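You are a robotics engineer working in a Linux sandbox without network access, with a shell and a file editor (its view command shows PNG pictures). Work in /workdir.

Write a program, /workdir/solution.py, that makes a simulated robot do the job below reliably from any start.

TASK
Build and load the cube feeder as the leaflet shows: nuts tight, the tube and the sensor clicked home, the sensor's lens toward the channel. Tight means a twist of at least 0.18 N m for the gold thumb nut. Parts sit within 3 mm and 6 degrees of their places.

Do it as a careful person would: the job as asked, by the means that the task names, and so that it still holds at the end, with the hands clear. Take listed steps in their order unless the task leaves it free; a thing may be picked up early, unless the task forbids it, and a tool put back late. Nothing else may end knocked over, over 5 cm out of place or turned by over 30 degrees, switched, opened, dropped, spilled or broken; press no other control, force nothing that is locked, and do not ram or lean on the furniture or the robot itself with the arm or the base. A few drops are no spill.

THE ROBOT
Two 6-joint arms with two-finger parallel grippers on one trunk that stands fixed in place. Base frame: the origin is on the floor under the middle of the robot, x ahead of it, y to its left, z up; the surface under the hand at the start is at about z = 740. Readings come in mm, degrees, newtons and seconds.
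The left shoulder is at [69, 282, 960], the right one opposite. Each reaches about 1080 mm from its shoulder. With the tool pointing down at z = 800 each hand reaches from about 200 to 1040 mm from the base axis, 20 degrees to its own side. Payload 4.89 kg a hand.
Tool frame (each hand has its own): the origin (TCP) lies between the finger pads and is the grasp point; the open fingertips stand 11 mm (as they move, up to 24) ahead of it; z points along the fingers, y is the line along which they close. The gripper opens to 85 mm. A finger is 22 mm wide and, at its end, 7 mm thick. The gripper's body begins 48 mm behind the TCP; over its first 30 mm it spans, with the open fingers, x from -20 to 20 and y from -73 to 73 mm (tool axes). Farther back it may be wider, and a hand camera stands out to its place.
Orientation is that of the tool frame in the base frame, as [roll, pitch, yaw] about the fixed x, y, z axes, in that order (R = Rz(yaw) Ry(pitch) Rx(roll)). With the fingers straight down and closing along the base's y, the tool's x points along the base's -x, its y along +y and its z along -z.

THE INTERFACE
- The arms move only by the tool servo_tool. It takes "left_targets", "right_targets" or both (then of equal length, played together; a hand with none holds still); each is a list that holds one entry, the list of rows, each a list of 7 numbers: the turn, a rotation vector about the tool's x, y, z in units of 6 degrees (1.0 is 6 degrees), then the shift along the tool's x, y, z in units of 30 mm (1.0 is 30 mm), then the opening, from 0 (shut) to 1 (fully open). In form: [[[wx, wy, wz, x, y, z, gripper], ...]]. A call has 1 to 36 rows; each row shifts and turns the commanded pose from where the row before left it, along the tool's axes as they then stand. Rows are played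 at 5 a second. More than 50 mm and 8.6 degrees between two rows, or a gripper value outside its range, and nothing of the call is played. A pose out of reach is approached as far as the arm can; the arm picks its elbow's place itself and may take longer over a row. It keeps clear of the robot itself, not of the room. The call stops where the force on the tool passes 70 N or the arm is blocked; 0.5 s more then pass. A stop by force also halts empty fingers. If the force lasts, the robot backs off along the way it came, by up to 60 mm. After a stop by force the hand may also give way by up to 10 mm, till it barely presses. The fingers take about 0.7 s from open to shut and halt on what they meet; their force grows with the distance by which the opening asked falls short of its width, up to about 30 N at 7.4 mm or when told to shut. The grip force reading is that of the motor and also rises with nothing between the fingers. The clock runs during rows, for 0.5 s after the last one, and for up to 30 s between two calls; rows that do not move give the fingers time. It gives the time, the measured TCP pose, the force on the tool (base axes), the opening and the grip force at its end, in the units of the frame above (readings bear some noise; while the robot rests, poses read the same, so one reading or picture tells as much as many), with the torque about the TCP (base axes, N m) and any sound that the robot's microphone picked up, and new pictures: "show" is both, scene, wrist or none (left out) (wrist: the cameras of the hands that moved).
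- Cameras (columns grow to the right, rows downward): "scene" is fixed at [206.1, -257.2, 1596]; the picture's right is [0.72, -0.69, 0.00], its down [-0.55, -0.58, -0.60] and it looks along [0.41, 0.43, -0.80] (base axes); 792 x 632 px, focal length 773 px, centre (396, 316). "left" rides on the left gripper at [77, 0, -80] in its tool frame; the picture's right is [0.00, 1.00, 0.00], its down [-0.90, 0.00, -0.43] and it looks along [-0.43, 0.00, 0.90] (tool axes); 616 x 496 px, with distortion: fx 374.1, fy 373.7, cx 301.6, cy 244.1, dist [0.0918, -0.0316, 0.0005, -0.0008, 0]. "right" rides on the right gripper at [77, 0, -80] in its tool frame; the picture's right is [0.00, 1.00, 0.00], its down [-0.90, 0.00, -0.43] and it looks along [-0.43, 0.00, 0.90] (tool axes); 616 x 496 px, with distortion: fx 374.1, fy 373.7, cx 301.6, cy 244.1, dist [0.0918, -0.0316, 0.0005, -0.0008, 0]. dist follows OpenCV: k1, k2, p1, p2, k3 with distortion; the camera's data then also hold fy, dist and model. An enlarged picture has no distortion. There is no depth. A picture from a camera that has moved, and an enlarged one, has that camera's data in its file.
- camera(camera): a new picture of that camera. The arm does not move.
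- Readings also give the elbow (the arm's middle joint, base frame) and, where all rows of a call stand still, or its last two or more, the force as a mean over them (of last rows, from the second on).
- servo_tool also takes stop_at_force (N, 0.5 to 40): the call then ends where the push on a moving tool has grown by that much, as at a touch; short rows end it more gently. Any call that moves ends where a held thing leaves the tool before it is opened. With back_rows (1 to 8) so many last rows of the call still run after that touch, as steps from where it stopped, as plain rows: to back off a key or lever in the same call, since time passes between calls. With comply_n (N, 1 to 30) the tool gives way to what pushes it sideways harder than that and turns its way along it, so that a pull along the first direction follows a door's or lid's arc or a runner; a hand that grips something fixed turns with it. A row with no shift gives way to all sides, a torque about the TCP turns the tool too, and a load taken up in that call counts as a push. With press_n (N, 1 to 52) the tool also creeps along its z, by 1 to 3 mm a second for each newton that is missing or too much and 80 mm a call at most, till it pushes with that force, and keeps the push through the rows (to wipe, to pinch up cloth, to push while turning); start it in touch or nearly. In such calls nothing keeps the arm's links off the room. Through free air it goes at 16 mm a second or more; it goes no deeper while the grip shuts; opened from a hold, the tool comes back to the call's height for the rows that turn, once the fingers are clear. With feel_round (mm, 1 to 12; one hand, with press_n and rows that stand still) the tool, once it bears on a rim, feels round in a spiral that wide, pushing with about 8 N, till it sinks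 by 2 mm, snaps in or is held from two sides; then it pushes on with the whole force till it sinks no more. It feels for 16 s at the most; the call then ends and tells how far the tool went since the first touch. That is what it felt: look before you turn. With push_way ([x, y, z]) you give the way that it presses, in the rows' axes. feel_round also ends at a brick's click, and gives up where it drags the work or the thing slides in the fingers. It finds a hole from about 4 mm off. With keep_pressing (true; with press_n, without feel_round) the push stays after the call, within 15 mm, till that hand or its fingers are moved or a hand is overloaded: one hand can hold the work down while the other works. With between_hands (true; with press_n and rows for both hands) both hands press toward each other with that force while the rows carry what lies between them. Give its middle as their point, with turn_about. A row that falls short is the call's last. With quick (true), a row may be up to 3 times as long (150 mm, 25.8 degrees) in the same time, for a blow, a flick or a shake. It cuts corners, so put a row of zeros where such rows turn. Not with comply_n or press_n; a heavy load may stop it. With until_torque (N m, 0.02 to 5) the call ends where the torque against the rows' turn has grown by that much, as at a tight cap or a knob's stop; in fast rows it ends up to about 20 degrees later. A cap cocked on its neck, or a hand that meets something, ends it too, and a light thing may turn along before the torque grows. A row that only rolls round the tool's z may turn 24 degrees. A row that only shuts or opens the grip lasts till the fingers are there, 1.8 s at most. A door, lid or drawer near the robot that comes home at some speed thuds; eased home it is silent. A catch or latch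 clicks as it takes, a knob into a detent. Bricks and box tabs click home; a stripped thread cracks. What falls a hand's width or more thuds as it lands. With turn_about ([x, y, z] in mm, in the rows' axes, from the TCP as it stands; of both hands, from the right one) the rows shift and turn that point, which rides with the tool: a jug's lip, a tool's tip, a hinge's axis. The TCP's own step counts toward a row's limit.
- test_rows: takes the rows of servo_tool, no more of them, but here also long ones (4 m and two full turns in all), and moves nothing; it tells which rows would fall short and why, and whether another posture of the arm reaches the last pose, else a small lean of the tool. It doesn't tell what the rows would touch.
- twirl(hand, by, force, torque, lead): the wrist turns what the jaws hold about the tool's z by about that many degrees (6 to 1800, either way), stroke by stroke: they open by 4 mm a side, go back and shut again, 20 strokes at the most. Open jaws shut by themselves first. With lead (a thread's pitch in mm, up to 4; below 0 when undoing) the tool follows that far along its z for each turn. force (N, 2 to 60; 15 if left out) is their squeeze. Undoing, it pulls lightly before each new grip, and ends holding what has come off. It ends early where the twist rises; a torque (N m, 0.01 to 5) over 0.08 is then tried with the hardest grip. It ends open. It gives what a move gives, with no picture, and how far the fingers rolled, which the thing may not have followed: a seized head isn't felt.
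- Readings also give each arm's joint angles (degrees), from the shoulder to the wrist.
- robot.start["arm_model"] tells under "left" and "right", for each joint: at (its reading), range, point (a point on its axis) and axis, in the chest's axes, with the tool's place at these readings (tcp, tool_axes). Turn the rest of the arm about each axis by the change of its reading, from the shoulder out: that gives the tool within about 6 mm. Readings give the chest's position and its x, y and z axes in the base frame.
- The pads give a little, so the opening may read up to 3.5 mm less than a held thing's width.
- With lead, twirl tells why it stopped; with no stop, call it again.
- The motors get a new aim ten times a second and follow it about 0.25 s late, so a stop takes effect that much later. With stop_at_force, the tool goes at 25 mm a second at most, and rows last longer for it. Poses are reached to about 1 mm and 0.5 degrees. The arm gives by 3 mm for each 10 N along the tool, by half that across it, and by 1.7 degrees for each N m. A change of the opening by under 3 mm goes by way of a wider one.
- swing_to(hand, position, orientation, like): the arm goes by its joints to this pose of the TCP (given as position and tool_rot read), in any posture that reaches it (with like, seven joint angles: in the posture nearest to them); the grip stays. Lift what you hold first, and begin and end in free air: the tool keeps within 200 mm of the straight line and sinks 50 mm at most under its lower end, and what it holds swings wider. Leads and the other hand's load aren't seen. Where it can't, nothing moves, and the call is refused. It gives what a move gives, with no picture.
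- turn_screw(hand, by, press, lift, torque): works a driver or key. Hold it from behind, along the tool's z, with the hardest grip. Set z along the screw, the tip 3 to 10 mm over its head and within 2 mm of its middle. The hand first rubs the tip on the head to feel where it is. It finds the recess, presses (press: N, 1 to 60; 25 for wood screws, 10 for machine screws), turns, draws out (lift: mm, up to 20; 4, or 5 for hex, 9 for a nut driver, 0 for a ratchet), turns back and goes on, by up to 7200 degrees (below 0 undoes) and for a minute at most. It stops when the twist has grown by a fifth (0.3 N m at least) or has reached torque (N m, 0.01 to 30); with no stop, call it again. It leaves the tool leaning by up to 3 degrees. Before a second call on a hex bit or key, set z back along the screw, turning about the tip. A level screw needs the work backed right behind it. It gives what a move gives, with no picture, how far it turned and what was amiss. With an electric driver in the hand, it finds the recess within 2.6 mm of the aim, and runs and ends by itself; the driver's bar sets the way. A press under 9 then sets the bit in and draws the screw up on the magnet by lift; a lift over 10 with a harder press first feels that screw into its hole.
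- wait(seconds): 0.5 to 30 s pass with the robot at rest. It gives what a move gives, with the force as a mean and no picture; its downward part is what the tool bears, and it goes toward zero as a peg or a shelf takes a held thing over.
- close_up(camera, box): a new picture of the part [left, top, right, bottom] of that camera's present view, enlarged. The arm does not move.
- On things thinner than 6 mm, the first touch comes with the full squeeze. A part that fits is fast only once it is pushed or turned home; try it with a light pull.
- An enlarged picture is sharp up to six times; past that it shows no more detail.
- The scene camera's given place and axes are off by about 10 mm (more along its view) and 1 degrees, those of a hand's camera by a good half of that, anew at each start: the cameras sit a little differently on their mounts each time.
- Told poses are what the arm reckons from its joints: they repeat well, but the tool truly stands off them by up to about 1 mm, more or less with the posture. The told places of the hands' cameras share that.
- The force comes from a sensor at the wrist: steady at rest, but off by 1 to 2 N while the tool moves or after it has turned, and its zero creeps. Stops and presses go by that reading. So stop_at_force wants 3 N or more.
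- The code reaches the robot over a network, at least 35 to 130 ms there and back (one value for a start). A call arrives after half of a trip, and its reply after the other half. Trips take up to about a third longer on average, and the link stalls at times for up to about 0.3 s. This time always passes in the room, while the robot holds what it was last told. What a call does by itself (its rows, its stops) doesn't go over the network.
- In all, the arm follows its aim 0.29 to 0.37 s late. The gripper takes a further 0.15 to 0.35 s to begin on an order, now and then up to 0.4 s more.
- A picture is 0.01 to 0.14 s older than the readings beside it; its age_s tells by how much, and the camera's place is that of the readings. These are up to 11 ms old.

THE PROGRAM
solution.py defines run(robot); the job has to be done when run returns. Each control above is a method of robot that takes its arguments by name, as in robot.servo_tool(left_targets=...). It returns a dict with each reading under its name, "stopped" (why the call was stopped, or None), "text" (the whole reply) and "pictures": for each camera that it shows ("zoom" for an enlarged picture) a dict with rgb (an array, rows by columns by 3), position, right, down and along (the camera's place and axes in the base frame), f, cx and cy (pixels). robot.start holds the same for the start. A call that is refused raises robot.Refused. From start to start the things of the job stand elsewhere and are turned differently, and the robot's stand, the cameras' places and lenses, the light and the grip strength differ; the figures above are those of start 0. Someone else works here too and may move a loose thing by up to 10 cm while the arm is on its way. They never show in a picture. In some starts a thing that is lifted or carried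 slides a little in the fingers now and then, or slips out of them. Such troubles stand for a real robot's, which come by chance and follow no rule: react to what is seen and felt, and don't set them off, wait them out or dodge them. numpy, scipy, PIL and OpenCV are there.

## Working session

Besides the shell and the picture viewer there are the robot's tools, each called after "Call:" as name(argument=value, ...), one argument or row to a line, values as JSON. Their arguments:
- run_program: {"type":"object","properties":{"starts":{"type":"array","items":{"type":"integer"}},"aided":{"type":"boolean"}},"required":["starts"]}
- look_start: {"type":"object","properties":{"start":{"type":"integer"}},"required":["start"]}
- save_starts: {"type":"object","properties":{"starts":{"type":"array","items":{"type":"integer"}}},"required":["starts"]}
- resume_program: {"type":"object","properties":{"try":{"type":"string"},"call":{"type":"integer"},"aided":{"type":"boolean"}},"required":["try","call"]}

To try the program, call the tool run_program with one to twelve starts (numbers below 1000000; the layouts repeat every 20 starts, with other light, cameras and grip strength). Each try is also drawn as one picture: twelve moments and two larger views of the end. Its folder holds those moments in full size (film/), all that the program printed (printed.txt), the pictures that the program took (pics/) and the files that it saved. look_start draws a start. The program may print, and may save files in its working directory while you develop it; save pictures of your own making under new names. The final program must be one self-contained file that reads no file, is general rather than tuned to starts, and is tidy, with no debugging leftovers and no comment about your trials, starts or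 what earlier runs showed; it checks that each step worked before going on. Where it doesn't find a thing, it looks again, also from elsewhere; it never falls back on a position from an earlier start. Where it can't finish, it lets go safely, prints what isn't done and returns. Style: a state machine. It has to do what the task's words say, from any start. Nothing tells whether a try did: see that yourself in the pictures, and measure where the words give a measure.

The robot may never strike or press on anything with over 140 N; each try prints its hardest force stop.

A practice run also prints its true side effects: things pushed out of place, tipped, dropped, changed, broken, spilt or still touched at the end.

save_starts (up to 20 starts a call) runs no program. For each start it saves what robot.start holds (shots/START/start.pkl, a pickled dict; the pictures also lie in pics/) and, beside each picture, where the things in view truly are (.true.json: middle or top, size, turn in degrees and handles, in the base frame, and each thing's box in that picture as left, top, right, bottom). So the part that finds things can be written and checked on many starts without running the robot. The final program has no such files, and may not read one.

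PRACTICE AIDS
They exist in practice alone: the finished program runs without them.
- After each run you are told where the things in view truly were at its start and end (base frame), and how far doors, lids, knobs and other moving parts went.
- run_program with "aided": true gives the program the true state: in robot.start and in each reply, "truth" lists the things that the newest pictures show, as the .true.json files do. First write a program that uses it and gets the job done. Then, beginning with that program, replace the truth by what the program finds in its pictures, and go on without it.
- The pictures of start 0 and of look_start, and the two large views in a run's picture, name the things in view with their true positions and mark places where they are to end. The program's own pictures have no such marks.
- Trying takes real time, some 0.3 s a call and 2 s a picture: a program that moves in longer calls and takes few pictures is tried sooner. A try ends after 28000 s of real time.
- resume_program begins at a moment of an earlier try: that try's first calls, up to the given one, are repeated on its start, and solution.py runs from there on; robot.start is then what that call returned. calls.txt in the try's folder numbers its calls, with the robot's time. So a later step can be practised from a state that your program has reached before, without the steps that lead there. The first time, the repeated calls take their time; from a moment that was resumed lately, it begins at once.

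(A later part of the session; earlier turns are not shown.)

```bash
cd /workdir; cat src/i_job.py
```

```text
# ---------------------------------------------------------------- the job

LOOKOUT_HEIGHT = 1080.0
LOOKOUTS = [("left", 520, 250, 0), ("left", 760, 250, 0), ("right", 520, -130, 0), ("right", 760, -130, 0),
            ("right", 800, -330, 25), ("right", 620, -330, 0), ("right", 430, -260, 0), ("right", 430, 30, 0),
            ("right", 660, 40, 0), ("left", 780, 60, 0), ("left", 820, 430, -25), ("left", 620, 450, 0),
            ("left", 430, 330, 0)]      # arm, x, y, yaw
CALIBRATION_VIEWS = [(0, 15), (-55, 15), (-85, -30), (0, -35), (85, -30), (55, 15),
                     (45, -15), (-40, -15), (0, -10), (45, -45), (-25, -45)]     # yaw, pitch
STRAIGHT_DOWN = 15.4    # the pitch at which a viewpoint lies right above its point
ALL_SIDES = [(0, STRAIGHT_DOWN), (75, -15), (-75, -15), (0, -20), (40, -5), (-40, -5), (0, -35)]
SEAT_HOVER = 14.0       # a part is looked at this far above the rim of its seat
THREAD_PITCH = 1.0
SNUG, TIGHT, FIRM = 0.1, 0.21, 0.28     # N m; the task asks for 0.18
CLICK_FORCE = 20.0      # N
SETBACKS_ALLOWED = 12   # for each step
CORRECTIONS_ALLOWED = 6
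SWEEPS_ALLOWED = 2      # fruitless searches of the whole table


class State(Enum):
    FIND_FEEDER = auto()
    CALIBRATE = auto()
    SURVEY = auto()
    REVIEW = auto()
    CHECK_PUSHER = auto()
    CHECK_CUBE = auto()
    NUDGE_CUBE = auto()
    CHOOSE = auto()
    INSPECT = auto()
    SEARCH_NEARBY = auto()
    SEARCH_CLOSELY = auto()
    SEARCH_WIDELY = auto()
    PLAN = auto()
    DRAG = auto()
    APPROACH = auto()
    GRASP = auto()
    CARRY = auto()
    SET_DOWN = auto()
    ALIGN = auto()
    INSERT = auto()
    CLICK = auto()
    RUN_DOWN = auto()
    TIGHTEN = auto()
    CENTRE = auto()
    RELEASE = auto()
    VERIFY = auto()
    RECOVER = auto()
    GIVE_UP = auto()
    FINISH = auto()
    DONE = auto()


class Job:
    """The state machine. Each state is the method of its name, which returns the next state."""

    def __init__(self, robot):
        self.robot = robot
        self.arms = {name: Arm(robot, name) for name in ("left", "right")}
        self.arm = self.arms["right"]   # the one at work
        self.bench = None
        self.steps = list(STEPS)        # those still to do
        self.tries = Counter()          # within the present step
        self.part = None                # the thing being fetched
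        self.plan_now = None
        self.relaying = False           # whether it goes to a free spot first, for a better grip
        self.held = None                # its pose in the tool's frame
        self.fastened = False           # whether it has clicked or come tight
        self.overview = None            # an arm, its pose, and its view of the feeder before this step
        self.clues = []                 # points where a lost part may lie
        self.doubted = []               # points where it was found, but didn't show from close by
        self.corrections = Counter()    # how often each kind was set right again

    def run(self):
        state = State.FIND_FEEDER
        state = dev_resume(self, state)  #DEV
        while state is not State.DONE:
            dev_state(self, state)  #DEV
            try:
                state = getattr(self, state.name.lower())()
            except (Setback, self.robot.Refused) as setback:
                print(f"{state.name}: {setback}")
                state = self.after_setback(state)

    def after_setback(self, state):
        self.tries["setbacks"] += 1
        if state in (State.GIVE_UP, State.FINISH):
            return State.FINISH if state is State.GIVE_UP else State.DONE
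        if self.bench is None or self.tries["setbacks"] > SETBACKS_ALLOWED:
            return State.GIVE_UP
        return state if state in (State.CALIBRATE, State.SURVEY) else State.RECOVER

    # helpers

    @property
    def step(self):
        return self.steps[0]

    @property
    def missing(self):
        return self.bench.lacks(self.step.kind)

    @property
    def base(self):
        return self.bench.built(self.step.base)

    @property
    def seat(self):
        """The pose of the present step's seat."""
        return self.base.pose @ shift(*self.step.seat)

    @property
    def rim_height(self):
        return self.step.rim - self.step.seat[2]

    @property
    def height(self):
        """How far the held part is above its seat."""
        return (self.arm.pose @ self.held)[2, 3] - self.seat[2, 3]

    def seat_for(self, pose):
        return self.step.kind.turned_like(self.seat, pose)

    def within_rim(self, pose):
        """Whether the part at this pose has entered its seat already, and need only be slid home."""
        own = inverse(self.seat_for(pose)) @ pose
        along, height = own[0, 3] if self.step.kind is PUSHER else 0, own[2, 3]
        return height < self.rim_height and near(own, shift(along, 0, height), 3, 6)

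    def over_seat(self, height):
        """The tool's pose that has the held part this far above its seat; after a miss, a little aside."""
        misses = self.tries["misses"]
        aside = apply(turn(z=137 * misses), (min(0.3 * misses, 0.9), 0, height))
        return shift(*aside) @ self.seat_for(self.arm.pose @ self.held) @ inverse(self.held)

    def use(self, arm):
        """Puts an arm to work and the other out of its way."""
        if arm is not self.arm:
            self.travel(self.arm.home)
            self.arm = arm

    def travel(self, goal):
        arm = self.arm
        if self.bench is None:
            arm.move(goal)
        elif self.held is None:
            arm.move(*self.bench.route(arm, goal))
        else:
            arm.move(*self.bench.route(arm, goal, apply(self.held, self.part.kind.shape.table[::3, :3])), stride=35)

    def go_to_lookout(self, name, x, y, yaw):
        self.use(self.arms[name])
        self.arm.opening = FULL_OPENING
        self.travel(shift(x, y, LOOKOUT_HEIGHT) @ turn(z=yaw) @ POINTING_DOWN)

    def viewpoints(self, point, distance, angles):
        """Takes the hand in turn to those viewpoints on a point that are free and in reach."""
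        for yaw, pitch in angles:
            pose = self.arm.viewpoint(point, distance, yaw, pitch)
            if self.arm.reaches(pose) and self.bench.room(apply(pose, gripper_points(FULL_OPENING))) > 20:
                self.arm.opening = FULL_OPENING
                self.travel(pose)
                yield pose

    def measure(self, base):
        """Locates the feeder or the bridge afresh, from where the hand is."""
        view = self.arm.look().behind(self.bench.solids(base))
        if self.part is not None:
            view = view.behind([self.part.solid])
        seen = refit([view], base.kind, base.pose, STANDING)
        print("   base", show(seen), np.round(position(seen.pose) - position(base.pose), 2))  #DEV
        if seen.edges > 0.4 and distance_between(seen.pose, base.pose) < 4:
            base.pose = seen.pose

    def measure_held(self):
        """Finds how the part lies in the fingers."""
        arm, kind = self.arm, self.part.kind
        view = arm.look_closely(apply(arm.pose @ self.held, kind.shape.middle), kind.shape.radius)
        seen = held_match(view.behind(self.bench.opaque_solids(position(arm.pose))), kind, arm.pose, self.held)
        print("   held", show(seen), np.round(position(inverse(arm.pose) @ seen.pose) - position(self.held), 2), np.round(rotation_vector(inverse(arm.pose) @ seen.pose @ inverse(self.held)), 1))  #DEV
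        if seen.edges > 0.4:
            self.held = inverse(arm.pose) @ seen.pose
        self.part.pose = arm.pose @ self.held

    def first_cube_offset(self):
        """How far toward the outlet of its place the first cube stands; None if it doesn't show there."""
        feeder = self.bench.feeder
        angles = [(heading(feeder.pose) + 180 + yaw, pitch) for yaw in (0, -15, 15, -25) for pitch in (-40, -30)]
        for _ in itertools.islice(self.viewpoints(apply(feeder.pose, (0, 0, 115)), 190, angles), 3):
            self.measure(feeder)
            place = feeder.pose @ shift(z=FLOOR)
            offset = foot_line(self.arm.look_closely(apply(place, (0, 0, 12)), 20), place)
            print("   foot", offset)  #DEV
            if offset is not None:
                return offset
        return None

    def let_go(self):
        """Opens the fingers a little and draws the hand back."""
        arm = self.arm
        if self.held is not None:
            self.part.pose, self.held = arm.pose @ self.held, None
        if arm.opening == 0:
            arm.loosen()
        arm.move(arm.aim @ shift(z=-HOVER), stride=15)

    def look_round(self, point):
        """The present step's part, if pictures from several sides show it near a point; else None."""
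        bench, kind = self.bench, self.step.kind
        views = [self.arm.look_closely(point, kind.shape.radius + 25).behind(bench.opaque_solids(point))
                 for _ in itertools.islice(self.viewpoints(point, 220, ALL_SIDES), 3)]
        print("   clue", np.round(point, 1), len(views))  #DEV
        for first, rise in itertools.product(range(len(views) - 1), (0, 14, -14)):
            seen = locate(views[first:] + views[:first], kind, point + (0, 0, rise))
            print("   located", show(seen), bench.room(seen.corners), seen.corners[:, 2].min())  #DEV
            if seen.likely and bench.room(seen.corners) > -2.5 and seen.corners[:, 2].min() > bench.level - 3:
                seen.pose, seen.ranged = kind.right_way_up(seen.pose), True
                return seen
            if seen.merit < 0.35 and kind is not TUBE:
                break
        return None

    def adopt(self, thing):
        """Makes a thing the part at work. The tube is taken to point as nearly as it last did."""
        if thing.kind is TUBE and self.part is not None and thing.pose[:3, 2] @ self.part.pose[:3, 2] < 0:
            thing.pose = thing.pose @ END_FOR_END
        self.part = thing

    def may_correct(self, kind):
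        self.corrections[kind] += 1
        if self.corrections[kind] > CORRECTIONS_ALLOWED:
            print(f"not right: the {kind.name} stays off its place")
        return self.corrections[kind] <= CORRECTIONS_ALLOWED

    def refit_pusher(self, step):
        pusher = self.bench.built(PUSHER)
        self.bench.fitted.remove(pusher)
        self.bench.loose.append(pusher)
        self.steps.insert(0, step)
        return State.CHOOSE

    # states

    def find_feeder(self):
        views, sightings = [], []
        for count, lookout in enumerate(LOOKOUTS, 1):
            self.go_to_lookout(*lookout)
            view = self.arm.look()
            if not self.tries[self.arm]:
                self.arm.tint = view.tint = np.median(view.rgb[:view.size[1] // 2], axis=(0, 1))
            self.tries[self.arm] += 1
            views.append(view)
            sightings += [sight_feeder(view, identify(view, FEEDER, point, TABLE_HEIGHT).pose)
                          for point in patches(view, FEEDER, TABLE_HEIGHT)[:2]]
            best = max(sightings, key=lambda thing: thing.merit, default=None)
            if count >= 4 and best is not None and best.sure:
                feeder = Thing(FEEDER, shift(*best.pose[:2, 3], TABLE_HEIGHT) @ turn(z=heading(best.pose)))
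                if leaflet := find_leaflet(views, feeder.pose):
                    self.bench = Bench(feeder, leaflet)
                    return State.CALIBRATE
        raise Setback("the feeder and its leaflet don't show")

    def calibrate(self):
        """Finds where each camera truly sits, from views of the feeder."""
        feeder = self.bench.feeder
        for arm in sorted(self.arms.values(), key=lambda arm: arm is not self.arm):
            self.use(arm)
            sightings = []
            for _ in self.viewpoints(feeder.middle, 250 + 10 * self.tries["setbacks"], CALIBRATION_VIEWS):
                view = arm.look_closely(feeder.middle, 105)
                seen = sight_feeder(view, feeder.pose)
                print("   cal", show(seen))  #DEV
                if seen.edges > max(0.76 - 0.05 * self.tries["setbacks"], 0.55):
                    sightings.append((view.pose, seen.pose))
                if len(sightings) == 6:
                    break
            if len(sightings) < 4:
                raise Setback("the feeder shows in too few pictures")
            correction, pose, misfit = calibrated(sightings)
            print("   calibrated", arm.name, np.round(position(correction), 2), np.round(rotation_vector(correction), 2), np.round(position(pose), 2), heading(pose), misfit)  #DEV
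            if misfit > 1.2:
                raise Setback("the pictures of the feeder disagree")
            arm.correction, feeder.pose = arm.correction @ correction, pose
        return State.SURVEY

    def survey(self):
        views = []
        for lookout in LOOKOUTS:
            if len(views) >= 4 and not any(self.bench.lacks(step.kind) for step in self.steps):
                break
            self.go_to_lookout(*lookout)
            views.append(self.bench.scan(self.arm))
        self.bench.leaflet = find_leaflet(views[:4], self.bench.feeder.pose) or self.bench.leaflet
        return State.REVIEW

    def review(self):
        """Between steps: pictures the feeder as it now is."""
        self.tries.clear()
        self.part, self.fastened, self.doubted = None, False, []
        angles = [(yaw, pitch) for pitch in (10, -5) for yaw in (0, 40, -40)]
        next(self.viewpoints(self.bench.feeder.middle, 300, angles), None)
        self.overview = self.arm, self.arm.pose, self.arm.look()
        return State.CHECK_PUSHER if self.bench.fitted else State.CHOOSE

    def check_pusher(self):
        """The pusher lies loose in the channel, so it may have been moved."""
        bench, pusher = self.bench, self.bench.built(PUSHER)
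        view = self.arm.look_closely(bench.feeder.middle, 95)
        feeder = refit([view.behind(bench.solids(bench.feeder))], FEEDER, bench.feeder.pose, STANDING)
        place = feeder.pose @ shift(*STEPS[0].seat)
        seen = best_match(view.behind(bench.solids(pusher)), PUSHER, [place], span=40)
        print("   review", show(seen), np.round(position(inverse(place) @ seen.pose), 2))  #DEV
        along = (inverse(feeder.pose) @ seen.pose)[0, 3] - PUSHER_PLACE
        strayed = abs(along - PUSHER_LEAD) > 0.55 if bench.fitted == [pusher] else abs(along) > 2.6
        if seen.likely and strayed and self.may_correct(PUSHER):
            pusher.pose = seen.pose
            return self.refit_pusher(STEPS[0])
        return State.CHECK_CUBE if bench.built(CUBES[0]) else State.CHOOSE

    def check_cube(self):
        """Nothing holds the lowest cube along the channel, so it may have bounced either way."""
        offset = self.first_cube_offset() or 0
        if -2.6 < offset < 1.8 or not self.may_correct(CUBES[0]):
            return State.CHOOSE
        return State.NUDGE_CUBE if offset > 0 else self.refit_pusher(SHOVE)

    def nudge_cube(self):
< truncated lines 328-370 >
... """Looks over the table about where the part was last."""
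        bench, kind = self.bench, self.step.kind
        for _ in self.viewpoints((*self.part.middle[:2], bench.level), 340, [(0, 0), (70, 5), (-70, 5)]):
            view = bench.scan(self.arm)
            if not self.missing:
                return State.CHOOSE
            self.clues += bench.clues(view, kind, view.coloured(kind.colour))
        arm, pose, earlier = self.overview
        self.use(arm)
        arm.opening = FULL_OPENING
        self.travel(pose)
        view = arm.look()
        changed = view.changed_since(earlier, bench.level + 25)
        ranks = bench.clues(view, kind, changed & view.coloured(kind.colour)), bench.clues(view, kind, changed), self.clues
        self.clues = [point for points in ranks
                      for point in sorted(points, key=lambda point: np.linalg.norm(point - self.part.middle))[:2]]
        return State.SEARCH_CLOSELY

    def search_closely(self):
        """Follows up the clues, from several sides, for a part that lies on or against other things."""
        for _ in range(5):
            if not self.clues:
                break
            point = self.clues[0]
            self.clues = [other for other in self.clues
                          if np.linalg.norm((other - point)[:2]) > self.step.kind.shape.radius]
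            if seen := self.look_round(point):
                self.bench.loose.append(seen)
                return State.CHOOSE
        return State.SEARCH_WIDELY

    def search_widely(self):
        bench, kind = self.bench, self.step.kind
        if self.tries["sweeps"] == SWEEPS_ALLOWED:
            return State.CHOOSE
        self.tries["sweeps"] += 1
        on_table, on_feeder = [], []
        for lookout in sorted(LOOKOUTS, key=lambda lookout: lookout[0] != self.arm.name):
            self.go_to_lookout(*lookout)
            view = bench.scan(self.arm)
            if not self.missing:
                self.tries["sweeps"] -= 1
                return State.CHOOSE
            on_table += bench.free_patches(view, kind)
            on_feeder += [point for point in bench.clues(view, kind, view.coloured(kind.colour))
                          if np.linalg.norm(point - bench.feeder.middle) < FEEDER.shape.radius]
        self.clues += on_table + on_feeder
        return State.SEARCH_CLOSELY

    def plan(self):
        step, arms = self.step, self.arms.values()
        seat = shift(z=self.rim_height - 8) @ self.seat if step.joint is Joint.DROPPED else self.seat
        grips = fitting_grips(step.kind, (0,) if step.joint is Joint.SCREWED else (0, 15, -15, 30, -30))
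        direct = self.bench.plan(arms, self.part, grips, [seat], lifted=not self.within_rim(self.part.pose))
        self.plan_now, self.relaying = direct or self.bench.plan_relay(arms, self.part), direct is None
        self.tries["relays"] += self.relaying
        if self.tries["relays"] > SETBACKS_ALLOWED:
            raise Setback(f"the {step.kind.name} can't be brought to a fit grip")
        if self.plan_now is None:
            return State.DRAG
        p = self.plan_now; print("   plan", p.arm.name, "pitch %.0f leans %.0f %.0f flaw %.1f width %.0f opening %d to %.0f" % (180 - lean(p.grip.pose), 180 - lean(self.part.pose @ p.grip.pose), 180 - lean(p.target @ p.grip.pose), p.grip.flaw, p.grip.width, p.opening, lean(p.target)), "relay" * self.relaying, np.round(p.way_out) if p.way_out[2] != 25 else "")  #DEV
        return State.APPROACH

    def drag(self):
        """Where there is no room to grip a part, the fingertips press lightly on it and draw it aside."""
        plan = self.bench.plan_drag(self.arms.values(), self.part)
        if plan is None:
            raise Setback(f"the {self.part.kind.name} can't be got at")
        arm, tool, way = plan
        print("   drag", arm.name, np.round(way), round(180 - lean(tool)))  #DEV
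        self.use(arm)
        arm.set_jaws(BARELY_OPEN)
        self.travel(tool @ shift(z=-HOVER / 2))
        arm.feel_to(tool, force=4)
        arm.press(5)
        arm.press(5, poses=arm.path([shift(*way) @ arm.aim], stride=3))
        return State.RECOVER

    def approach(self):
        plan, part = self.plan_now, self.part
        self.use(plan.arm)
        self.arm.opening = plan.opening
        self.travel(part.pose @ plan.grip.pose @ shift(z=-HOVER))
        before = list(self.bench.loose)
        self.bench.scan(self.arm)
        return State.GRASP if self.bench.loose == before else State.CHOOSE

    def track_part(self):
        """Checks that the part is where it is taken to be. One that is found again at a doubted place is trusted."""
        part = self.part
        view = self.arm.look_closely(part.middle, part.kind.shape.radius).behind(self.bench.solids(part))
        seen = best_match(view, part.kind, [part.pose], span=5)
        print("   track", show(seen), np.round(position(seen.pose) - position(part.pose), 2))  #DEV
        if seen.likely and np.linalg.norm(seen.middle - part.middle) < 12:
            part.pose = part.kind.turned_like(seen.pose, part.pose)
        elif all(np.linalg.norm(point - part.middle) > 4 for point in self.doubted):
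            self.doubted.append(part.middle)
            raise Setback(f"the {part.kind.name} is no longer where it was")

    def grasp(self):
        arm, grip, part = self.arm, self.plan_now.grip, self.part
        self.track_part()
        arm.move(part.pose @ grip.pose @ shift(z=-0.7 * HOVER))
        if arm.feel_to(part.pose @ grip.pose, force=6, stride=5) and distance_between(arm.pose, part.pose @ grip.pose) > 2:
            raise Setback("the fingers met something")
        self.track_part()
        if distance_between(arm.pose, part.pose @ grip.pose) > 1.5:
            arm.feel_to(part.pose @ grip.pose)
        arm.set_jaws(0)
        if abs(arm.width - grip.width) > 4:
            raise Setback(f"the fingers shut to {arm.width:.1f} mm")
        self.bench.forget(part)
        self.held = inverse(arm.pose) @ part.pose
        self.held = shift(y=-apply(self.held @ grip.pose, (0, 0, 15))[1]) @ self.held
        if self.within_rim(part.pose):
            return State.INSERT
        if arm.feel_to(shift(*self.plan_now.way_out) @ arm.aim, force=12, stride=5):
            raise Setback(f"the {part.kind.name} didn't come up freely")
        return State.CARRY

    def carry(self):
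        plan = self.plan_now
        self.measure_held()
        if self.relaying:
            self.travel(shift(z=25) @ plan.target @ inverse(self.held))
            return State.SET_DOWN
        self.travel(shift(z=self.rim_height + SEAT_HOVER) @ self.seat_for(plan.target) @ inverse(self.held))
        return State.ALIGN

    def set_down(self):
        self.measure_held()
        target = self.plan_now.target @ inverse(self.held)
        self.arm.move(shift(z=8) @ target, stride=10)
        self.arm.feel_to(shift(z=-3) @ target, force=4, stride=1)
        self.let_go()
        self.bench.scan(self.arm)
        return State.CHOOSE

    def align(self):
        self.measure_held()
        if not near(inverse(self.held), self.plan_now.grip.pose, 9, 12):
            print(f"ALIGN: the {self.part.kind.name} has shifted in the fingers")
            self.relaying, self.plan_now.target = True, moved_to(self.plan_now.target, self.bench.free_spot())
            return State.CARRY
        self.measure(self.base)
        self.arm.move(self.over_seat(self.rim_height + 3), stride=10)
        return State.INSERT

    def insert(self):
        arm, step = self.arm, self.step
        arm.heard_click = False
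        depth, allowed = -1.0, {Joint.CLICKED: 4.0, Joint.SCREWED: 7.3}.get(step.joint, 2.0)
        if step.joint is Joint.DROPPED:
            fingers = apply(inverse(self.held), gripper_points(round(arm.width)))[:, 2].min()
            depth, allowed = self.rim_height - fingers + 1.5, self.rim_height - 5
        arm.feel_to(self.over_seat(depth), stride=1.5)
        print("   height", round(self.height, 2), np.round(position(inverse(self.seat) @ arm.pose @ self.held), 2))  #DEV
        if self.height > allowed:
            self.measure_held()
        if self.height > allowed and step.kind not in (PUSHER, BRIDGE):
            arm.press(12, feel_round=3)
            self.measure_held()
            print("   height", round(self.height, 2), np.round(position(inverse(self.seat) @ arm.pose @ self.held), 2))  #DEV
        if self.height > allowed:
            self.tries["misses"] += 1
            raise Setback(f"the {step.kind.name} stopped {self.height:.1f} mm above its seat")
        return {Joint.LAID: State.RELEASE, Joint.CLICKED: State.CLICK, Joint.SCREWED: State.RUN_DOWN,
                Joint.DROPPED: State.CENTRE}[step.joint]

    def click(self):
        """Presses the part home; if it isn't heard to click, a light pull tells whether it is fast."""
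        arm = self.arm
        arm.press(CLICK_FORCE)
        print("   click", arm.heard_click, round(self.height, 2))  #DEV
        self.fastened = arm.heard_click or arm.is_held_down()
        if self.fastened:
            return State.RELEASE
        if self.part.kind is not TUBE:
            raise Setback(f"the {self.part.kind.name} didn't click")
        print("CLICK: the tube didn't click, so it is turned over")
        arm.feel_to(self.over_seat(0))
        self.held = self.held @ END_FOR_END
        return State.RELEASE

    def twirl(self, by, torque):
        """Sets the fingers squarely about the nut and turns it; tells whether the twist rose to the torque."""
        arm, nut = self.arm, self.part
        arm.opening = NUT.handles[0].width + 8
        arm.move(NUT.turned_like(nut.pose, arm.pose @ POINTING_DOWN) @ fitting_grips(NUT, [0])[0].pose)
        stopped = arm.call("twirl", hand=arm.name, by=by, lead=THREAD_PITCH, torque=torque) or ""
        sunk = THREAD_PITCH * abs(arm.reply["fingers rolled"]) / 360
        nut.pose = shift(z=max(nut.pose[2, 3] - self.seat[2, 3] - sunk, 0)) @ self.seat
        if "nothing" in stopped:
            raise Setback("the fingers lost the nut")
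        return "torque" in stopped

    def run_down(self):
        """Starts the nut on its thread without letting go, then spins it down till it is snug."""
        arm, stud = self.arm, shift(*self.seat[:2, 3], 0)
        arm.play([stud @ turn(z=-angle) @ inverse(stud) @ arm.aim for angle in range(0, 121, 8)], until_torque=FIRM)
        self.part.pose, self.held = shift(z=self.height) @ self.seat, None
        arm.loosen()
        if not any(self.twirl(900, SNUG) for _ in range(5)):
            raise Setback("the nut doesn't run down")
        return State.TIGHTEN

    def tighten(self):
        """Turns the nut as hard as the fingers can be trusted to, and tests that it then stands the twist asked."""
        for _ in range(4):
            self.twirl(150, FIRM)
            self.fastened = self.twirl(40, TIGHT) and abs(self.arm.reply["fingers rolled"]) < 15
            if self.fastened:
                return State.RELEASE
        raise Setback("the nut didn't come tight")

    def centre(self):
        """Brings a cube to the middle of the tube's mouth, so that it falls without brushing the walls."""
        self.measure_held()
        self.measure(self.base)
        goal = self.over_seat(self.height)
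        for _ in range(6):
            print("   centre", np.round(position(inverse(self.seat) @ self.arm.pose @ self.held), 2), np.round(rotation_vector(self.arm.pose @ inverse(goal)), 2))  #DEV
            if np.linalg.norm((self.arm.pose - goal)[:2, 3]) < 0.4:
                break
            self.arm.move(goal)
        return State.RELEASE

    def release(self):
        self.let_go()
        return State.VERIFY

    def sight_at_seat(self):
        """The part as it shows in or just above its seat; None if it doesn't, from several sides."""
        kind, point = self.step.kind, apply(self.seat, (0, 0, self.rim_height))
        if kind is CUBES[0]:
            return None if self.first_cube_offset() is None else Thing(kind, self.seat)
        yaw = heading(self.arm.pose @ POINTING_DOWN)
        pitch = STRAIGHT_DOWN if kind in CUBES else -10
        angles = [(yaw + change, slant) for slant in (pitch, 10) for change in (0, 60, -60, 120, -120)]
        for _ in itertools.islice(self.viewpoints(point, 190, angles), 3):
            self.measure(self.base)
            seat = self.seat_for(self.part.pose)
            middle = apply(seat, kind.shape.middle)
            view = self.arm.look_closely(middle, kind.shape.radius)
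            if kind in CUBES:
                print("   verify face", colour_overlap(view, kind, seat))  #DEV
                if colour_overlap(view, kind, seat) > 0.7:
                    return Thing(kind, seat)
            else:
                view = view.behind(self.bench.opaque_solids(middle))
                matches = [best_match(view, kind, [seat @ shift(z=height)], span=10, spread=PROPPED)
                           for height in np.arange(0, self.rim_height + 4, 7)]
                seen = max(matches, key=lambda thing: thing.merit + 0.1 * (thing is matches[0]))
                print("   verify", show(seen), np.round(position(inverse(seat) @ seen.pose), 2), np.round(rotation_vector(inverse(seat) @ seen.pose), 1), [round(float(m.merit), 2) for m in matches])  #DEV
                if seen.likely:
                    return seen
        return None

    def verify(self):
        step, seen = self.step, self.sight_at_seat()
        if seen is None:
            print(f"VERIFY: the {step.kind.name} is not at its seat")
            return State.CHOOSE
        seat = self.seat_for(seen.pose)
        if not near(seen.pose, seat, 3, 6) or not (self.fastened or step.joint in (Joint.LAID, Joint.DROPPED)):
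            print(f"VERIFY: the {step.kind.name} is not home")
            self.bench.loose.append(seen)
            return State.CHOOSE
        self.bench.fitted.append(Thing(step.kind, seat))
        print(f"done: {self.steps.pop(0).title}")
        return State.REVIEW

    def recover(self):
        arm, part = self.arm, self.part
        if self.held is not None and arm.holds:
            arm.move(shift(z=12) @ arm.aim, stride=6)
            return State.CARRY
        self.bench.forget(part)
        self.let_go()
        by_seat = part is not None and np.linalg.norm((part.pose - self.seat)[:2, 3]) < 25
        return State.VERIFY if by_seat else State.CHOOSE

    def give_up(self):
        print("not done: " + "; ".join(step.title for step in self.steps))
        if self.held is not None and self.arm.holds:
            spot = moved_to(self.arm.pose @ self.held, self.bench.free_spot()) @ inverse(self.held)
            self.travel(shift(z=40) @ spot)
            self.arm.feel_to(shift(z=-5) @ spot)
        self.let_go()
        return State.FINISH

    def finish(self):
        self.arm.opening = FULL_OPENING
        self.travel(self.arm.home)
        return State.DONE


def run(robot):
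    Job(robot).run()
```

```bash
cd /workdir; sed -n 325,372p src/i_job.py; cat src/h_bench.py
```

```text
        return State.NUDGE_CUBE if offset > 0 else self.refit_pusher(SHOVE)

    def nudge_cube(self):
        """Slides one fingertip along the channel's floor, in under the bridge, to push the lowest cube back."""
        bench = self.bench
        poke = bench.feeder.pose @ shift(12.8, 0, FLOOR) @ POKING
        arms = [arm for arm in self.arms.values() if arm.reaches(poke)]
        if not arms or bench.room(apply(poke, gripper_points(FULL_OPENING)), bench.feeder, *bench.fitted) < 18:
            print("NUDGE_CUBE: the first cube is off its place, and can't be got at now")
            return State.CHOOSE
        arm = min(arms, key=lambda arm: arm.effort(poke) + (arm is not self.arm))
        start = shift(*16 * bench.feeder.pose[:3, 0]) @ poke
        self.use(arm)
        arm.opening = FULL_OPENING
        self.travel(shift(z=20) @ start)
        self.measure(bench.feeder)
        arm.feel_to(shift(z=-2) @ start, force=3)
        if near(arm.pose, start, 2.5, 2):
            arm.press(3, poses=arm.path([poke], stride=1))
        arm.move(shift(z=2) @ start, shift(z=20) @ start, stride=5)
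        return State.CHECK_CUBE

    def choose(self):
        self.clues = []
        if not self.steps:
            return State.FINISH
        if self.missing and self.tries["sweeps"] < SWEEPS_ALLOWED:
            return State.SEARCH_WIDELY if self.part is None else State.SEARCH_NEARBY
        at_hand = [thing for thing in self.bench.loose if thing.kind is self.step.kind]
        if not at_hand:
            print(f"the {self.step.kind.name} doesn't show anywhere")
            return State.GIVE_UP
        astray = self.part is not None
        self.adopt(min(at_hand, key=lambda thing: distance_between(thing.pose, self.seat)))
        return State.INSPECT if astray and self.part.doubtful else State.PLAN

    def inspect(self):
        """A part that seems to lie flat on the table may be propped on something."""
        self.bench.forget(self.part)
        self.adopt(self.look_round(self.part.middle) or self.part)
        self.part.ranged = True
        self.bench.loose.append(self.part)
        return State.PLAN

    def search_nearby(self):
        """Looks over the table about where the part was last."""
        bench, kind = self.bench, self.step.kind
        for _ in self.viewpoints((*self.part.middle[:2], bench.level), 340, [(0, 0), (70, 5), (-70, 5)]):
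# ---------------------------------------------------------------- the bench and ways across it

HOVER = 55.0            # the hand looks at a part from this far before its grip
LEAST_ROOM = 1.5        # between the fingers and what they pass
DRAG_LENGTH = 30.0      # a part that can't be gripped is dragged this far
WORK_RADIUS = 620.0     # parts are looked for within this distance of the feeder


@dataclass
class Plan:
    """How a part is to be taken, and where to."""
    arm: Arm
    grip: Grip
    opening: int
    way_out: np.ndarray     # the shift that frees the part
    target: np.ndarray      # the part's pose at the end


class Bench:
    """What is known to stand where."""

    def __init__(self, feeder, leaflet):
        self.feeder, self.leaflet = feeder, leaflet
        self.fitted = []
        self.loose = []

    @property
    def level(self):
        return self.feeder.pose[2, 3]

    def things(self, *but):
        return [thing for thing in (self.feeder, self.leaflet, *self.fitted, *self.loose) if thing not in but]

    def built(self, kind):
        """The feeder, or the part of this kind that is fitted to it; None if there is none yet."""
        return next((thing for thing in (self.feeder, *self.fitted) if thing.kind is kind), None)

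    def solids(self, *but):
        return [thing.solid for thing in self.things(*but)]

    def opaque_solids(self, point):
        """What may hide a thing at a point from a close view."""
        return [thing.solid for thing in self.things()
                if thing.kind is not TUBE and np.linalg.norm(thing.middle - point) < thing.kind.shape.radius + 100]

    def lacks(self, kind):
        return sum(thing.kind is kind for thing in self.things()) < kind.count

    def forget(self, thing):
        self.loose = [other for other in self.loose if other is not thing]

    def free_patches(self, view, kind):
        return [point for point in patches(view.behind(self.solids()), kind, self.level)
                if np.linalg.norm(point - position(self.feeder.pose)) < WORK_RADIUS]

    def scan(self, arm):
        """Brings the list of loose things up to date with what one hand's camera sees."""
        view = arm.look()
        for thing in self.loose:
            if thing.is_gone_from(view.behind(self.solids(thing))):
                print("   forget", thing.kind.name)  #DEV
                self.forget(thing)
        for kind in filter(self.lacks, LOOSE_KINDS):
            for point in self.free_patches(view, kind)[:3]:
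                if self.lacks(kind):
                    close = arm.look_closely(point, kind.shape.radius + 20).behind(self.solids())
                    thing = identify(close, kind, point, self.level)
                    print("   seen", show(thing), close.shows(thing.corners).mean())  #DEV
                    if thing.sure and close.shows(thing.corners).mean() > 0.6:
                        self.loose.append(thing)
        return view

    def clues(self, view, kind, mask):
        """Points where the patches of a mask would put a thing of this kind, lying on whatever is there."""
        eye, found = position(view.pose), []
        for pixels in blobs(mask):
            rays = view.rays(pixels[::len(pixels) // 100 + 1])
            hits = [shape.entries(apply(inverse(pose), eye), rays @ pose[:3, :3]) for shape, pose in self.solids()]
            reach = np.vstack([*hits, (self.level - eye[2]) / np.minimum(rays[:, 2], -0.1)]).min(axis=0)
            point = eye + unit(rays.mean(axis=0)) * (np.percentile(reach, 15) - min(0.55 * kind.shape.radius, 20))
            known = any(np.linalg.norm(thing.middle - point) < 1.4 * kind.shape.radius
                        for thing in self.things() if thing.kind is kind)
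            if 0.12 < len(pixels) / view.scale_at(point) ** 2 / paint_of(kind)[1] < 8 and not known:
                found.append(point)
        return found

    def room(self, points, *but):
        """The least gap between some points and the things on the bench, up to 40 mm."""
        least = 40.0
        for thing in self.things(*but):
            shape = thing.kind.shape
            own = apply(inverse(thing.pose), points)
            nearby = np.all(np.abs(own - shape.middle) < shape.size / 2 + least, axis=1)
            if nearby.any():
                least = shape.gaps(own[nearby]).min(initial=least)
        return least

    def route(self, arm, goal, load=None):
        """Waypoints to a goal that keep the gripper, and the load's points in its frame, clear of everything."""
        points = gripper_points(round(arm.width), round(max(arm.opening, arm.width)))
        if load is not None:
            points = np.vstack([points, load])
        margin = min(15.0, *(self.room(apply(pose, points)) - 1 for pose in (arm.pose, goal)))
        height = max(arm.pose[2, 3], goal[2, 3], self.level + 80 + points[:, 2].max())
        for rise, pull in sorted(itertools.product((0, 25, 50, 90, 140, 220), (0, 60, 130, 220)), key=sum):
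            waypoints = [shift(-pull, 0, height + rise - pose[2, 3]) @ pose for pose in (arm.pose, goal)] + [goal]
            if (all(arm.reaches(pose, slack=1) for pose in waypoints[1:]) and arm.stretch(waypoints[0]) < 0.99 and
                    all(self.room(apply(pose, points)) >= margin for pose in arm.path(waypoints, stride=15))):
                return waypoints
        raise Setback("there is no clear way")

    def access(self, arms, tool, width, part):
        """For the fingers at a pose about a part so wide: their best opening, and the cost to each arm that can."""
        closed = round(width)
        openings = [min(closed + spare, int(FULL_OPENING)) for spare in (24, 16, 9)]
        if apply(tool, gripper_points(closed, openings[0]))[:, 2].min() < self.level + 0.8:
            return None, {}
        way = [tool, tool @ shift(z=-HOVER / 2), tool @ shift(z=-HOVER)]
        if self.room(apply(tool, gripper_points(closed, openings[-1])), part) < LEAST_ROOM:
            return None, {}
        able = [arm for arm in arms if all(map(arm.reaches, way)) and arm.posture(tool)[1][2] > self.level + 85]
        rooms = {opening: self.room(np.vstack([apply(step, gripper_points(closed, opening)) for step in way]), part)
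                 for opening in openings}
        opening = max(rooms, key=lambda width: min(rooms[width], (width - closed) / 2))
        return opening, {arm: arm.effort(tool) + max(10 - rooms[opening], 0) / 3
                         for arm in able if rooms[opening] >= LEAST_ROOM}

    def lets_pass(self, part, shifts):
        """Whether a part has room at each of these shifts from where it lies."""
        points = part.points
        return self.room(np.vstack([points + way for way in shifts]), part) > min(self.room(points, part), 0) - 1

    def way_out(self, part, tool):
        """The shift that takes a part clear of what it lies among; None if there is none."""
        back = -tool[:3, 2]
        for way in (np.array([0, 0, 25.0]), 30 * back, 45 * unit(back * (1, 1, 0)) + (0, 0, 3)):
            if self.lets_pass(part, [*np.linspace(0, way, 5), *np.linspace(way, way + (0, 0, 48), 7)]):
                return way
        return None

    def free_spot(self, *but):
        """A point on the table, in easy reach of both arms, with the most room about it."""
        def elbow_room(spot):
            return min(np.linalg.norm(thing.points - spot, axis=1).min() for thing in self.things(*but))

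        spots = np.array(list(itertools.product(range(460, 661, 25), range(-200, 201, 25), [self.level])))
        return max(spots, key=lambda spot: min(elbow_room(spot), 150) - 0.1 * abs(spot[1]))

    def plan(self, arms, part, grips, targets, lifted=True):
        """The cheapest way to bring a part to one of some poses by one of some grips; None if there is none."""
        targets = np.array([same for target in targets for same in part.kind.same_poses(target)])
        options = sorted(((grip.flaw + (360 - lean(part.pose @ grip.pose) - lean(target @ grip.pose)) / 12, grip, target)
                          for grip in grips if lean(part.pose @ grip.pose) > LEAST_LEAN
                          for target in targets[targets[:, 2] @ grip.pose[:, 2] < np.cos(np.radians(LEAST_LEAN))]),
                         key=lambda option: option[0])
        known, best, lowest = {}, None, np.inf

        def access(tool, width):
            key = width, np.round(tool + 1000, 2).tobytes()
            if key not in known:
                known[key] = self.access(arms, tool, width, part)
            return known[key]

        for flaw, grip, target in options:
            if flaw >= lowest:
                break
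            opening, takes = access(part.pose @ grip.pose, grip.width)
            for arm, take in takes.items():
                if flaw + take < lowest:
                    cost = flaw + take + access(target @ grip.pose, grip.width)[1].get(arm, np.inf)
                    if cost < lowest:
                        way = self.way_out(part, part.pose @ grip.pose) if lifted else np.zeros(3)
                        if way is not None:
                            best, lowest = Plan(arm, grip, opening, way, target), cost
        return best

    def plan_relay(self, arms, part):
        """A way to set a part down on a free spot, as nearly upright as can be; None if there is none."""
        kind, spot = part.kind, shift(*self.free_spot(part))
        for _, rests in itertools.groupby(kind.rests, lambda rest: round(lean(rest))):
            targets = [spot @ way for rest in rests for way in turnings(kind, resting(kind, rest), 45)]
            if plan := self.plan(arms, part, spare_grips(kind), targets):
                return plan
        return None

    def plan_drag(self, arms, part):
        """An arm, a pose with its shut fingertips on top of a part, and a shift into the open; None if there is none."""
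        points, fingers = part.points, gripper_points(BARELY_OPEN)
        top = points[points[:, 2] > points[:, 2].max() - 2].mean(axis=0)
        ways = [apply(turn(z=angle), (DRAG_LENGTH, 0, 0)) for angle in range(0, 360, 15)]
        ways.sort(key=lambda way: -sum(self.room(np.array([top + way + (0, 0, rise)]), part) for rise in (0, 25, 50)))
        ways = [way for way in ways if self.lets_pass(part, np.linspace(0, way, 8))]
        for way, slant, yaw in itertools.product(ways, (0, 20, 40), range(0, 360, 45)):
            tool = turn(*slant * np.cross((0, 0, 1), unit(way))) @ turn(z=yaw) @ POINTING_DOWN
            tips = apply(tool, fingers)
            tool = shift(*top + 3 * unit(way) - tips[tips[:, 2] < tips[:, 2].min() + 1].mean(axis=0)) @ tool
            poses = [tool @ shift(z=-HOVER / 2), *(shift(*way * share) @ tool for share in (0, 0.5, 1))]
            able = [arm for arm in arms if all(map(arm.reaches, poses))]
            if able and self.room(np.vstack([apply(pose, fingers) for pose in poses]), part) >= LEAST_ROOM:
                return min(able, key=lambda arm: arm.effort(tool)), tool, way
        return None
```

```bash
cd /workdir; cat src/f_hand.py src/g_arm.py src/a_geom.py
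```

```text
# ---------------------------------------------------------------- the gripper

FULL_OPENING = 85.0
BARELY_OPEN = 1.0


def fingertip(opening):
    """How far ahead of the TCP the fingertips stand; they swing on links."""
    return np.sqrt(57.15 ** 2 - (opening / 2 - 5.6) ** 2) - 32.55


def finger_boxes(opening):
    """The fingers as boxes (x0, x1, y0, y1, z0, z1) in the tool's frame."""
    tip, half = fingertip(opening), opening / 2
    boxes = []
    for side in (-1, 1):
        for width, inner, outer, back, front in ((11, 0, 6.6, 6.5, 0), (11, 0, 13.5, 43, 6.5), (18, 3, 31, 72, 43)):
            boxes.append((-width, width, *sorted((side * (half + inner), side * (half + outer))), tip - back, tip - front))
    return boxes


BODY_BOXES = [(-20, 20, -73, 73, -80, -48), (-56, 40, -40, 40, -125, -80), (40, 100, -15, 15, -120, -78),
              (-40, 40, -40, 40, -205, -125), (-55, 55, -55, 55, -300, -205)]


@lru_cache(maxsize=None)
def finger_shape(opening):
    shape = Shape(1)
    for *outline, z0, z1 in finger_boxes(opening):
        shape.block(rectangle(*outline), z0, z1)
    return shape


def box_points(box, spacing):
    """Points on a box's faces."""
    axes = [np.linspace(low, high, int(np.ceil((high - low) / spacing)) + 1) for low, high in zip(box[::2], box[1::2])]
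    points = np.array(list(itertools.product(*axes)))
    return points[np.any((points == box[::2]) | (points == box[1::2]), axis=1)]


@lru_cache(maxsize=None)
def gripper_points(*openings):
    """Points all over the gripper, with its fingers at each of these openings."""
    fingers = [box_points(box, 8) for opening in openings for box in finger_boxes(opening)]
    return np.vstack(fingers + [box_points(box, 22) for box in BODY_BOXES])


# The open tool aslant, with one fingertip resting on the level z = 0 and reaching along -x as far as the origin.
POKING = (shift(z=22 * np.sin(np.radians(55))) @ POINTING_DOWN @ turn(y=55)
          @ shift(-11, -FULL_OPENING / 2 - 5, -fingertip(FULL_OPENING)))


@dataclass(frozen=True, eq=False)
class Grip:
    pose: np.ndarray        # the tool in the part's frame
    width: float
    flaw: float             # what speaks against it


def grip_on(handle, pitch, depth, offset=0.0, flaw=0.0):
    """The grip with the fingertips so deep past a handle's point, and the pads so far to one side of it."""
    return Grip(shift(*handle.point) @ turn(z=handle.twist) @ turn(x=handle.roll) @ POINTING_DOWN @ turn(y=pitch)
                @ shift(offset, 0, depth - fingertip(handle.width)), handle.width, flaw)


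def fitting_grips(kind, pitches):
    """The grips by which a part goes to its seat. A slanting one is shallower, to keep the pads' corners clear."""
    return [grip_on(handle, pitch, 9 - 6 * abs(np.sin(np.radians(2 * pitch))))
            for pitch in pitches for handle in kind.handles]


@lru_cache(maxsize=None)
def spare_grips(kind):
    """The grips from all sides in which nothing but the pads touches the part."""
    grips = [grip_on(handle, pitch, depth, offset, max(9 - depth - handle.flat, 0) / 3 + abs(offset) / 4
                     + np.linalg.norm(handle.point - kind.shape.middle) / 15)
             for handle in kind.spare_handles for pitch in range(0, 360, 10)
             for depth, offset in ((8, 0), (5, 0), (2.5, 0), (2.5, 4), (2.5, -4), (-2, 0), (-6, 0))
             if depth + handle.flat >= 2.5]
    return [grip for grip in grips if kind.shape.gaps(apply(grip.pose, gripper_points(round(grip.width) + 2))).min() > 0]


# ---------------------------------------------------------------- one arm

LEAST_LEAN = 123     # of the tool's z from the upward vertical


class Setback(Exception):
    """Something went otherwise than planned."""


class Arm:
    def __init__(self, robot, name):
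        self.robot, self.name, self.reply = robot, name, robot.start
        self.side = 1 if name == "left" else -1
        self.home = shift(480, 480 * self.side, 1060) @ POINTING_DOWN
        self.aim = self.pose            # where the rows have left the tool, which strays a little from there
        self.opening = FULL_OPENING     # as last asked for
        self.heard_click = False

        model = robot.start["arm_model"][name]
        joints, across, along = np.array(model["point"]), model["axis"][1], model["axis"][6]
        wrist = model["tcp"] - joints[5]
        self.shoulder = joints[0] + robot.start["chest position"]
        self.offset = (joints[5] - joints[0]) @ across
        self.length = np.linalg.norm(np.cross(np.diff(joints[2:5], axis=0), across), axis=1).sum()
        self.wrist_link, self.tool_length = np.linalg.norm(np.cross(wrist, along)), abs(wrist @ along)

        self.tint = np.full(3, 128, np.float32)
        self.correction = np.eye(4)     # the camera's true pose in the frame of its told pose
        self.first_picture = robot.start["pictures"][name]
        self.mount = inverse(self.pose) @ told_pose(self.first_picture)

    # readings

    def reading(self, name):
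        return np.array(self.reply[f"{self.name}_{name}"], float)

    @property
    def pose(self):
        roll, pitch, yaw = self.reading("tool_rot")
        return shift(*self.reading("position")) @ turn(z=yaw) @ turn(y=pitch) @ turn(x=roll)

    @property
    def width(self):
        return float(self.reading("width"))

    @property
    def holds(self):
        return self.opening == 0 and self.width > 4

    # reach

    def posture(self, pose):
        """The heading of the arm's plane, and the point where the forearm ends."""
        wrist = apply(pose, (0, 0, -self.tool_length)) - self.shoulder
        angle = np.arctan2(wrist[1], wrist[0]) - np.arcsin(np.clip(self.offset / np.hypot(*wrist[:2]), -1, 1))
        forward = unit(np.cross(pose[:3, 2], (-np.sin(angle), np.cos(angle), 0)))
        return np.degrees(angle), self.shoulder + wrist - self.wrist_link * forward

    def stretch(self, pose):
        """The share of its length to which the arm is stretched."""
        span = np.sum((self.posture(pose)[1] - self.shoulder) ** 2) - self.offset ** 2
        return np.sqrt(max(span, 0)) / self.length

    def coordinates(self, pose):
        """Position, slant about x and y, and yaw; a straight line in these never winds the wrist up."""
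        axis = np.cross((0, 0, -1), pose[:3, 2])
        slant = unit(axis) * (180 - lean(pose))
        bearing = self.posture(pose)[0]
        yaw = bearing + wrapped(heading(turn(*-slant) @ pose @ POINTING_DOWN) - bearing)
        return np.array([*position(pose), *slant[:2], yaw])

    def winding(self, pose):
        """About how far the last joint is from its middle."""
        return self.coordinates(pose)[5] - self.posture(pose)[0]

    def reaches(self, pose, slack=0.0):
        return (lean(pose) > LEAST_LEAN - 4 * slack and 0.3 < self.stretch(pose) < 0.975 + 0.012 * slack
                and abs(self.winding(pose)) < 160 + 8 * slack)

    def effort(self, pose):
        """How awkward a pose is for this arm."""
        return (self.winding(pose) / 130) ** 2 + 10 * max(self.stretch(pose) - 0.88, 0)

    def path(self, waypoints, stride=45.0, swing=8.0):
        """Poses a row apart, from where the tool is through the waypoints."""
        poses = [self.aim]
        for waypoint in waypoints:
            start, end = self.coordinates(poses[-1]), self.coordinates(waypoint)
            count = max(np.linalg.norm((end - start)[:3]) / stride, np.linalg.norm((end - start)[3:]) / swing * 1.2)
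            for x, y, z, slant_x, slant_y, yaw in np.linspace(start, end, int(np.ceil(count)) + 1)[1:]:
                poses.append(shift(x, y, z) @ turn(slant_x, slant_y) @ turn(z=yaw) @ POINTING_DOWN)
        return poses

    # moves

    def call(self, control, **arguments):
        """Calls one of the robot's controls; returns why it stopped early, or None."""
        self.reply = getattr(self.robot, control)(**arguments)
        self.aim = self.pose
        sounds = " ".join(line for line in self.reply["text"].splitlines() if line.startswith("heard"))
        self.heard_click |= "snap" in sounds or "click" in sounds
        return self.reply["stopped"]

    def play(self, poses, rest=0, **options):
        """Moves through the poses and stands still for some rows; returns why it stopped early, or None."""
        steps = [inverse(before) @ after for before, after in itertools.pairwise(poses)] + [np.eye(4)] * rest
        rows = np.array([[*rotation_vector(step) / 6, *position(step) / 30, self.opening / FULL_OPENING]
                         for step in steps]).tolist()
        held, stopped = self.holds, None
        while rows and not stopped:
            stopped = self.call("servo_tool", **{f"{self.name}_targets": [rows[:36]]}, **options)
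            rows = rows[36:]
        if held and not self.holds:
            raise Setback("the fingers are empty")
        if not stopped and near(self.pose, poses[-1], 2, 1):
            stray, doubt = inverse(poses[-1]) @ self.pose, min(0.3 + distance_between(poses[0], poses[-1]) / 250, 1)
            self.aim = poses[-1] @ shift(*doubt * position(stray)) @ turn(*0.3 * rotation_vector(stray))
        return stopped

    def move(self, *waypoints, stride=45.0):
        """Moves through free air."""
        for route in (waypoints, waypoints[-1:]):
            if stopped := self.play(self.path(route, stride), rest=2):
                raise Setback(f"the move was stopped: {stopped}")
            if near(self.pose, waypoints[-1], 5, 3):
                return
        raise Setback("the move fell short")

    def feel_to(self, pose, force=5.0, stride=2.0):
        """Moves slowly toward a pose; tells whether it met something on the way."""
        return bool(self.play(self.path([pose], stride, swing=2), rest=1, stop_at_force=force))

    def press(self, force, poses=None, **options):
        """Presses straight down, on the spot or along some poses."""
        self.play(poses or [self.aim], rest=6, press_n=force, push_way=(-self.pose[2, :3]).tolist(), **options)

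    def is_held_down(self):
        """Whether what the fingers grip stands a light pull."""
        self.play([self.aim], rest=4)
        start = self.pose
        return self.feel_to(shift(z=8) @ self.aim, force=5, stride=1) and distance_between(self.pose, start) < 3

    def set_jaws(self, opening):
        self.opening = float(min(opening, FULL_OPENING))
        self.play([self.aim], rest=1)

    def loosen(self):
        """Opens the fingers gently, so that what they hold gets no push."""
        openings = np.clip(self.width + np.array([-6, -2.5, 1, 4.5, 10]), 0, FULL_OPENING).tolist()
        self.opening = openings[-1]
        self.call("servo_tool", **{f"{self.name}_targets": [[[0] * 6 + [width / FULL_OPENING] for width in openings]]})

    # the hand's camera

    def view_of(self, picture, told):
        lens = picture.get("dist")
        view = View(np.asarray(picture["rgb"], np.float32), np.array([picture["f"], picture.get("fy") or picture["f"]]),
                    np.array([picture["cx"], picture["cy"]]) - 0.5, None if lens is None else np.array(lens, float),
                    moved_to(told, position(self.pose @ self.mount)) @ self.correction, self.tint)
        return view.behind([(finger_shape(round(self.width)), self.pose)])

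    def look(self):
        picture = self.robot.camera(camera=self.name)["pictures"][self.name]
        return self.view_of(picture, told_pose(picture))

    def look_closely(self, point, radius):
        """An enlarged picture of a thing of this radius at a point, and of what lies about it."""
        half = max(1.2 * radius, 55)
        wide = self.view_of(self.first_picture, self.pose @ self.mount)
        reach = wide.size * np.clip(half * wide.scale_at(point) / wide.size[1], 0.09, 0.5)
        middle = np.clip(wide.project(point), reach, wide.size - reach)
        box = [round(value) for value in (*(middle - reach), *(middle + reach))]
        picture = self.robot.close_up(camera=self.name, box=box)["pictures"]["zoom"]
        return self.view_of(picture, told_pose(picture))

    def viewpoint(self, point, distance, yaw=0.0, pitch=0.0):
        """The tool's pose from which the camera sees a point well clear of the fingers."""
        sight = apply(self.mount @ self.correction @ turn(x=10), (0, 0, distance))
        return shift(*point) @ turn(z=yaw) @ POINTING_DOWN @ turn(y=pitch) @ shift(*-sight)


def told_pose(picture):
    pose = shift(*picture["position"])
    axes = np.column_stack([picture["right"], picture["down"], picture["along"]])
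    pose[:3, :3] = Rotation.from_matrix(axes).as_matrix()
    return pose


def calibrated(sightings):
    """From (camera pose, feeder pose) pairs: the camera's correction, the feeder's pose and the misfit (mm)."""
    marks = np.array(list(itertools.product((-80, 80), (-55, 55), (10, 45))), float)
    first = sightings[0][1]
    level = shift(*position(first)) @ turn(z=heading(first))

    def unpacked(numbers):
        return nudged(np.eye(4), numbers[:6]), shift(*numbers[6:9]) @ level @ turn(z=numbers[9])

    def misfits(numbers):
        correction, feeder = unpacked(numbers)
        return np.ravel([apply(camera @ correction @ inverse(camera) @ seen, marks) - apply(feeder, marks)
                         for camera, seen in sightings])

    result = least_squares(misfits, np.zeros(10), loss="soft_l1", f_scale=0.3)
    return *unpacked(result.x), float(np.sqrt(np.mean(result.fun ** 2)))


import copy
import itertools
from collections import Counter
from dataclasses import dataclass
from enum import Enum, auto
from functools import cached_property, lru_cache

import cv2
import numpy as np
from scipy.optimize import least_squares
from scipy.spatial.transform import Rotation


# ---------------------------------------------------------------- poses
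# Lengths are in mm and angles in degrees; a pose is a 4 x 4 matrix.

def shift(x=0.0, y=0.0, z=0.0):
    pose = np.eye(4)
    pose[:3, 3] = x, y, z
    return pose


def turn(x=0.0, y=0.0, z=0.0):
    """The pose that turns by a rotation vector."""
    pose = np.eye(4)
    pose[:3, :3] = cv2.Rodrigues(np.radians(np.array([x, y, z], float)))[0]
    return pose


def inverse(pose):
    back = np.eye(4)
    back[:3, :3] = pose[:3, :3].T
    back[:3, 3] = -pose[:3, 3] @ pose[:3, :3]
    return back


def apply(pose, points):
    return np.asarray(points, float) @ pose[:3, :3].T + pose[:3, 3]


def position(pose):
    return pose[:3, 3].copy()


def moved_to(pose, point):
    return shift(*(np.asarray(point) - pose[:3, 3])) @ pose


def rotation_vector(pose):
    return Rotation.from_matrix(pose[:3, :3]).as_rotvec(degrees=True)


def angle_between(first, second):
    cosine = (np.sum(first[:3, :3] * second[:3, :3]) - 1) / 2
    return float(np.degrees(np.arccos(np.clip(cosine, -1, 1))))


def distance_between(first, second):
    return float(np.linalg.norm(first[:3, 3] - second[:3, 3]))


def near(first, second, distance, angle):
    return distance_between(first, second) < distance and angle_between(first, second) < angle


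def heading(pose):
    return float(np.degrees(np.arctan2(pose[1, 0], pose[0, 0])))


def lean(pose):
    """The angle between a pose's z axis and the upward vertical."""
    return float(np.degrees(np.arccos(np.clip(pose[2, 2], -1, 1))))


def nudged(pose, change, pivot=(0, 0, 0)):
    """The pose shifted and turned (six numbers, outer axes) about one of its own points."""
    centre = apply(pose, pivot)
    return shift(*(centre + change[:3])) @ turn(*change[3:]) @ shift(*-centre) @ pose


def wrapped(angle):
    return (angle + 180) % 360 - 180


def unit(vectors):
    return vectors / (np.linalg.norm(vectors, axis=-1, keepdims=True) + 1e-12)


POINTING_DOWN = turn(y=180)     # the tool, fingers down, its camera on the robot's side
```

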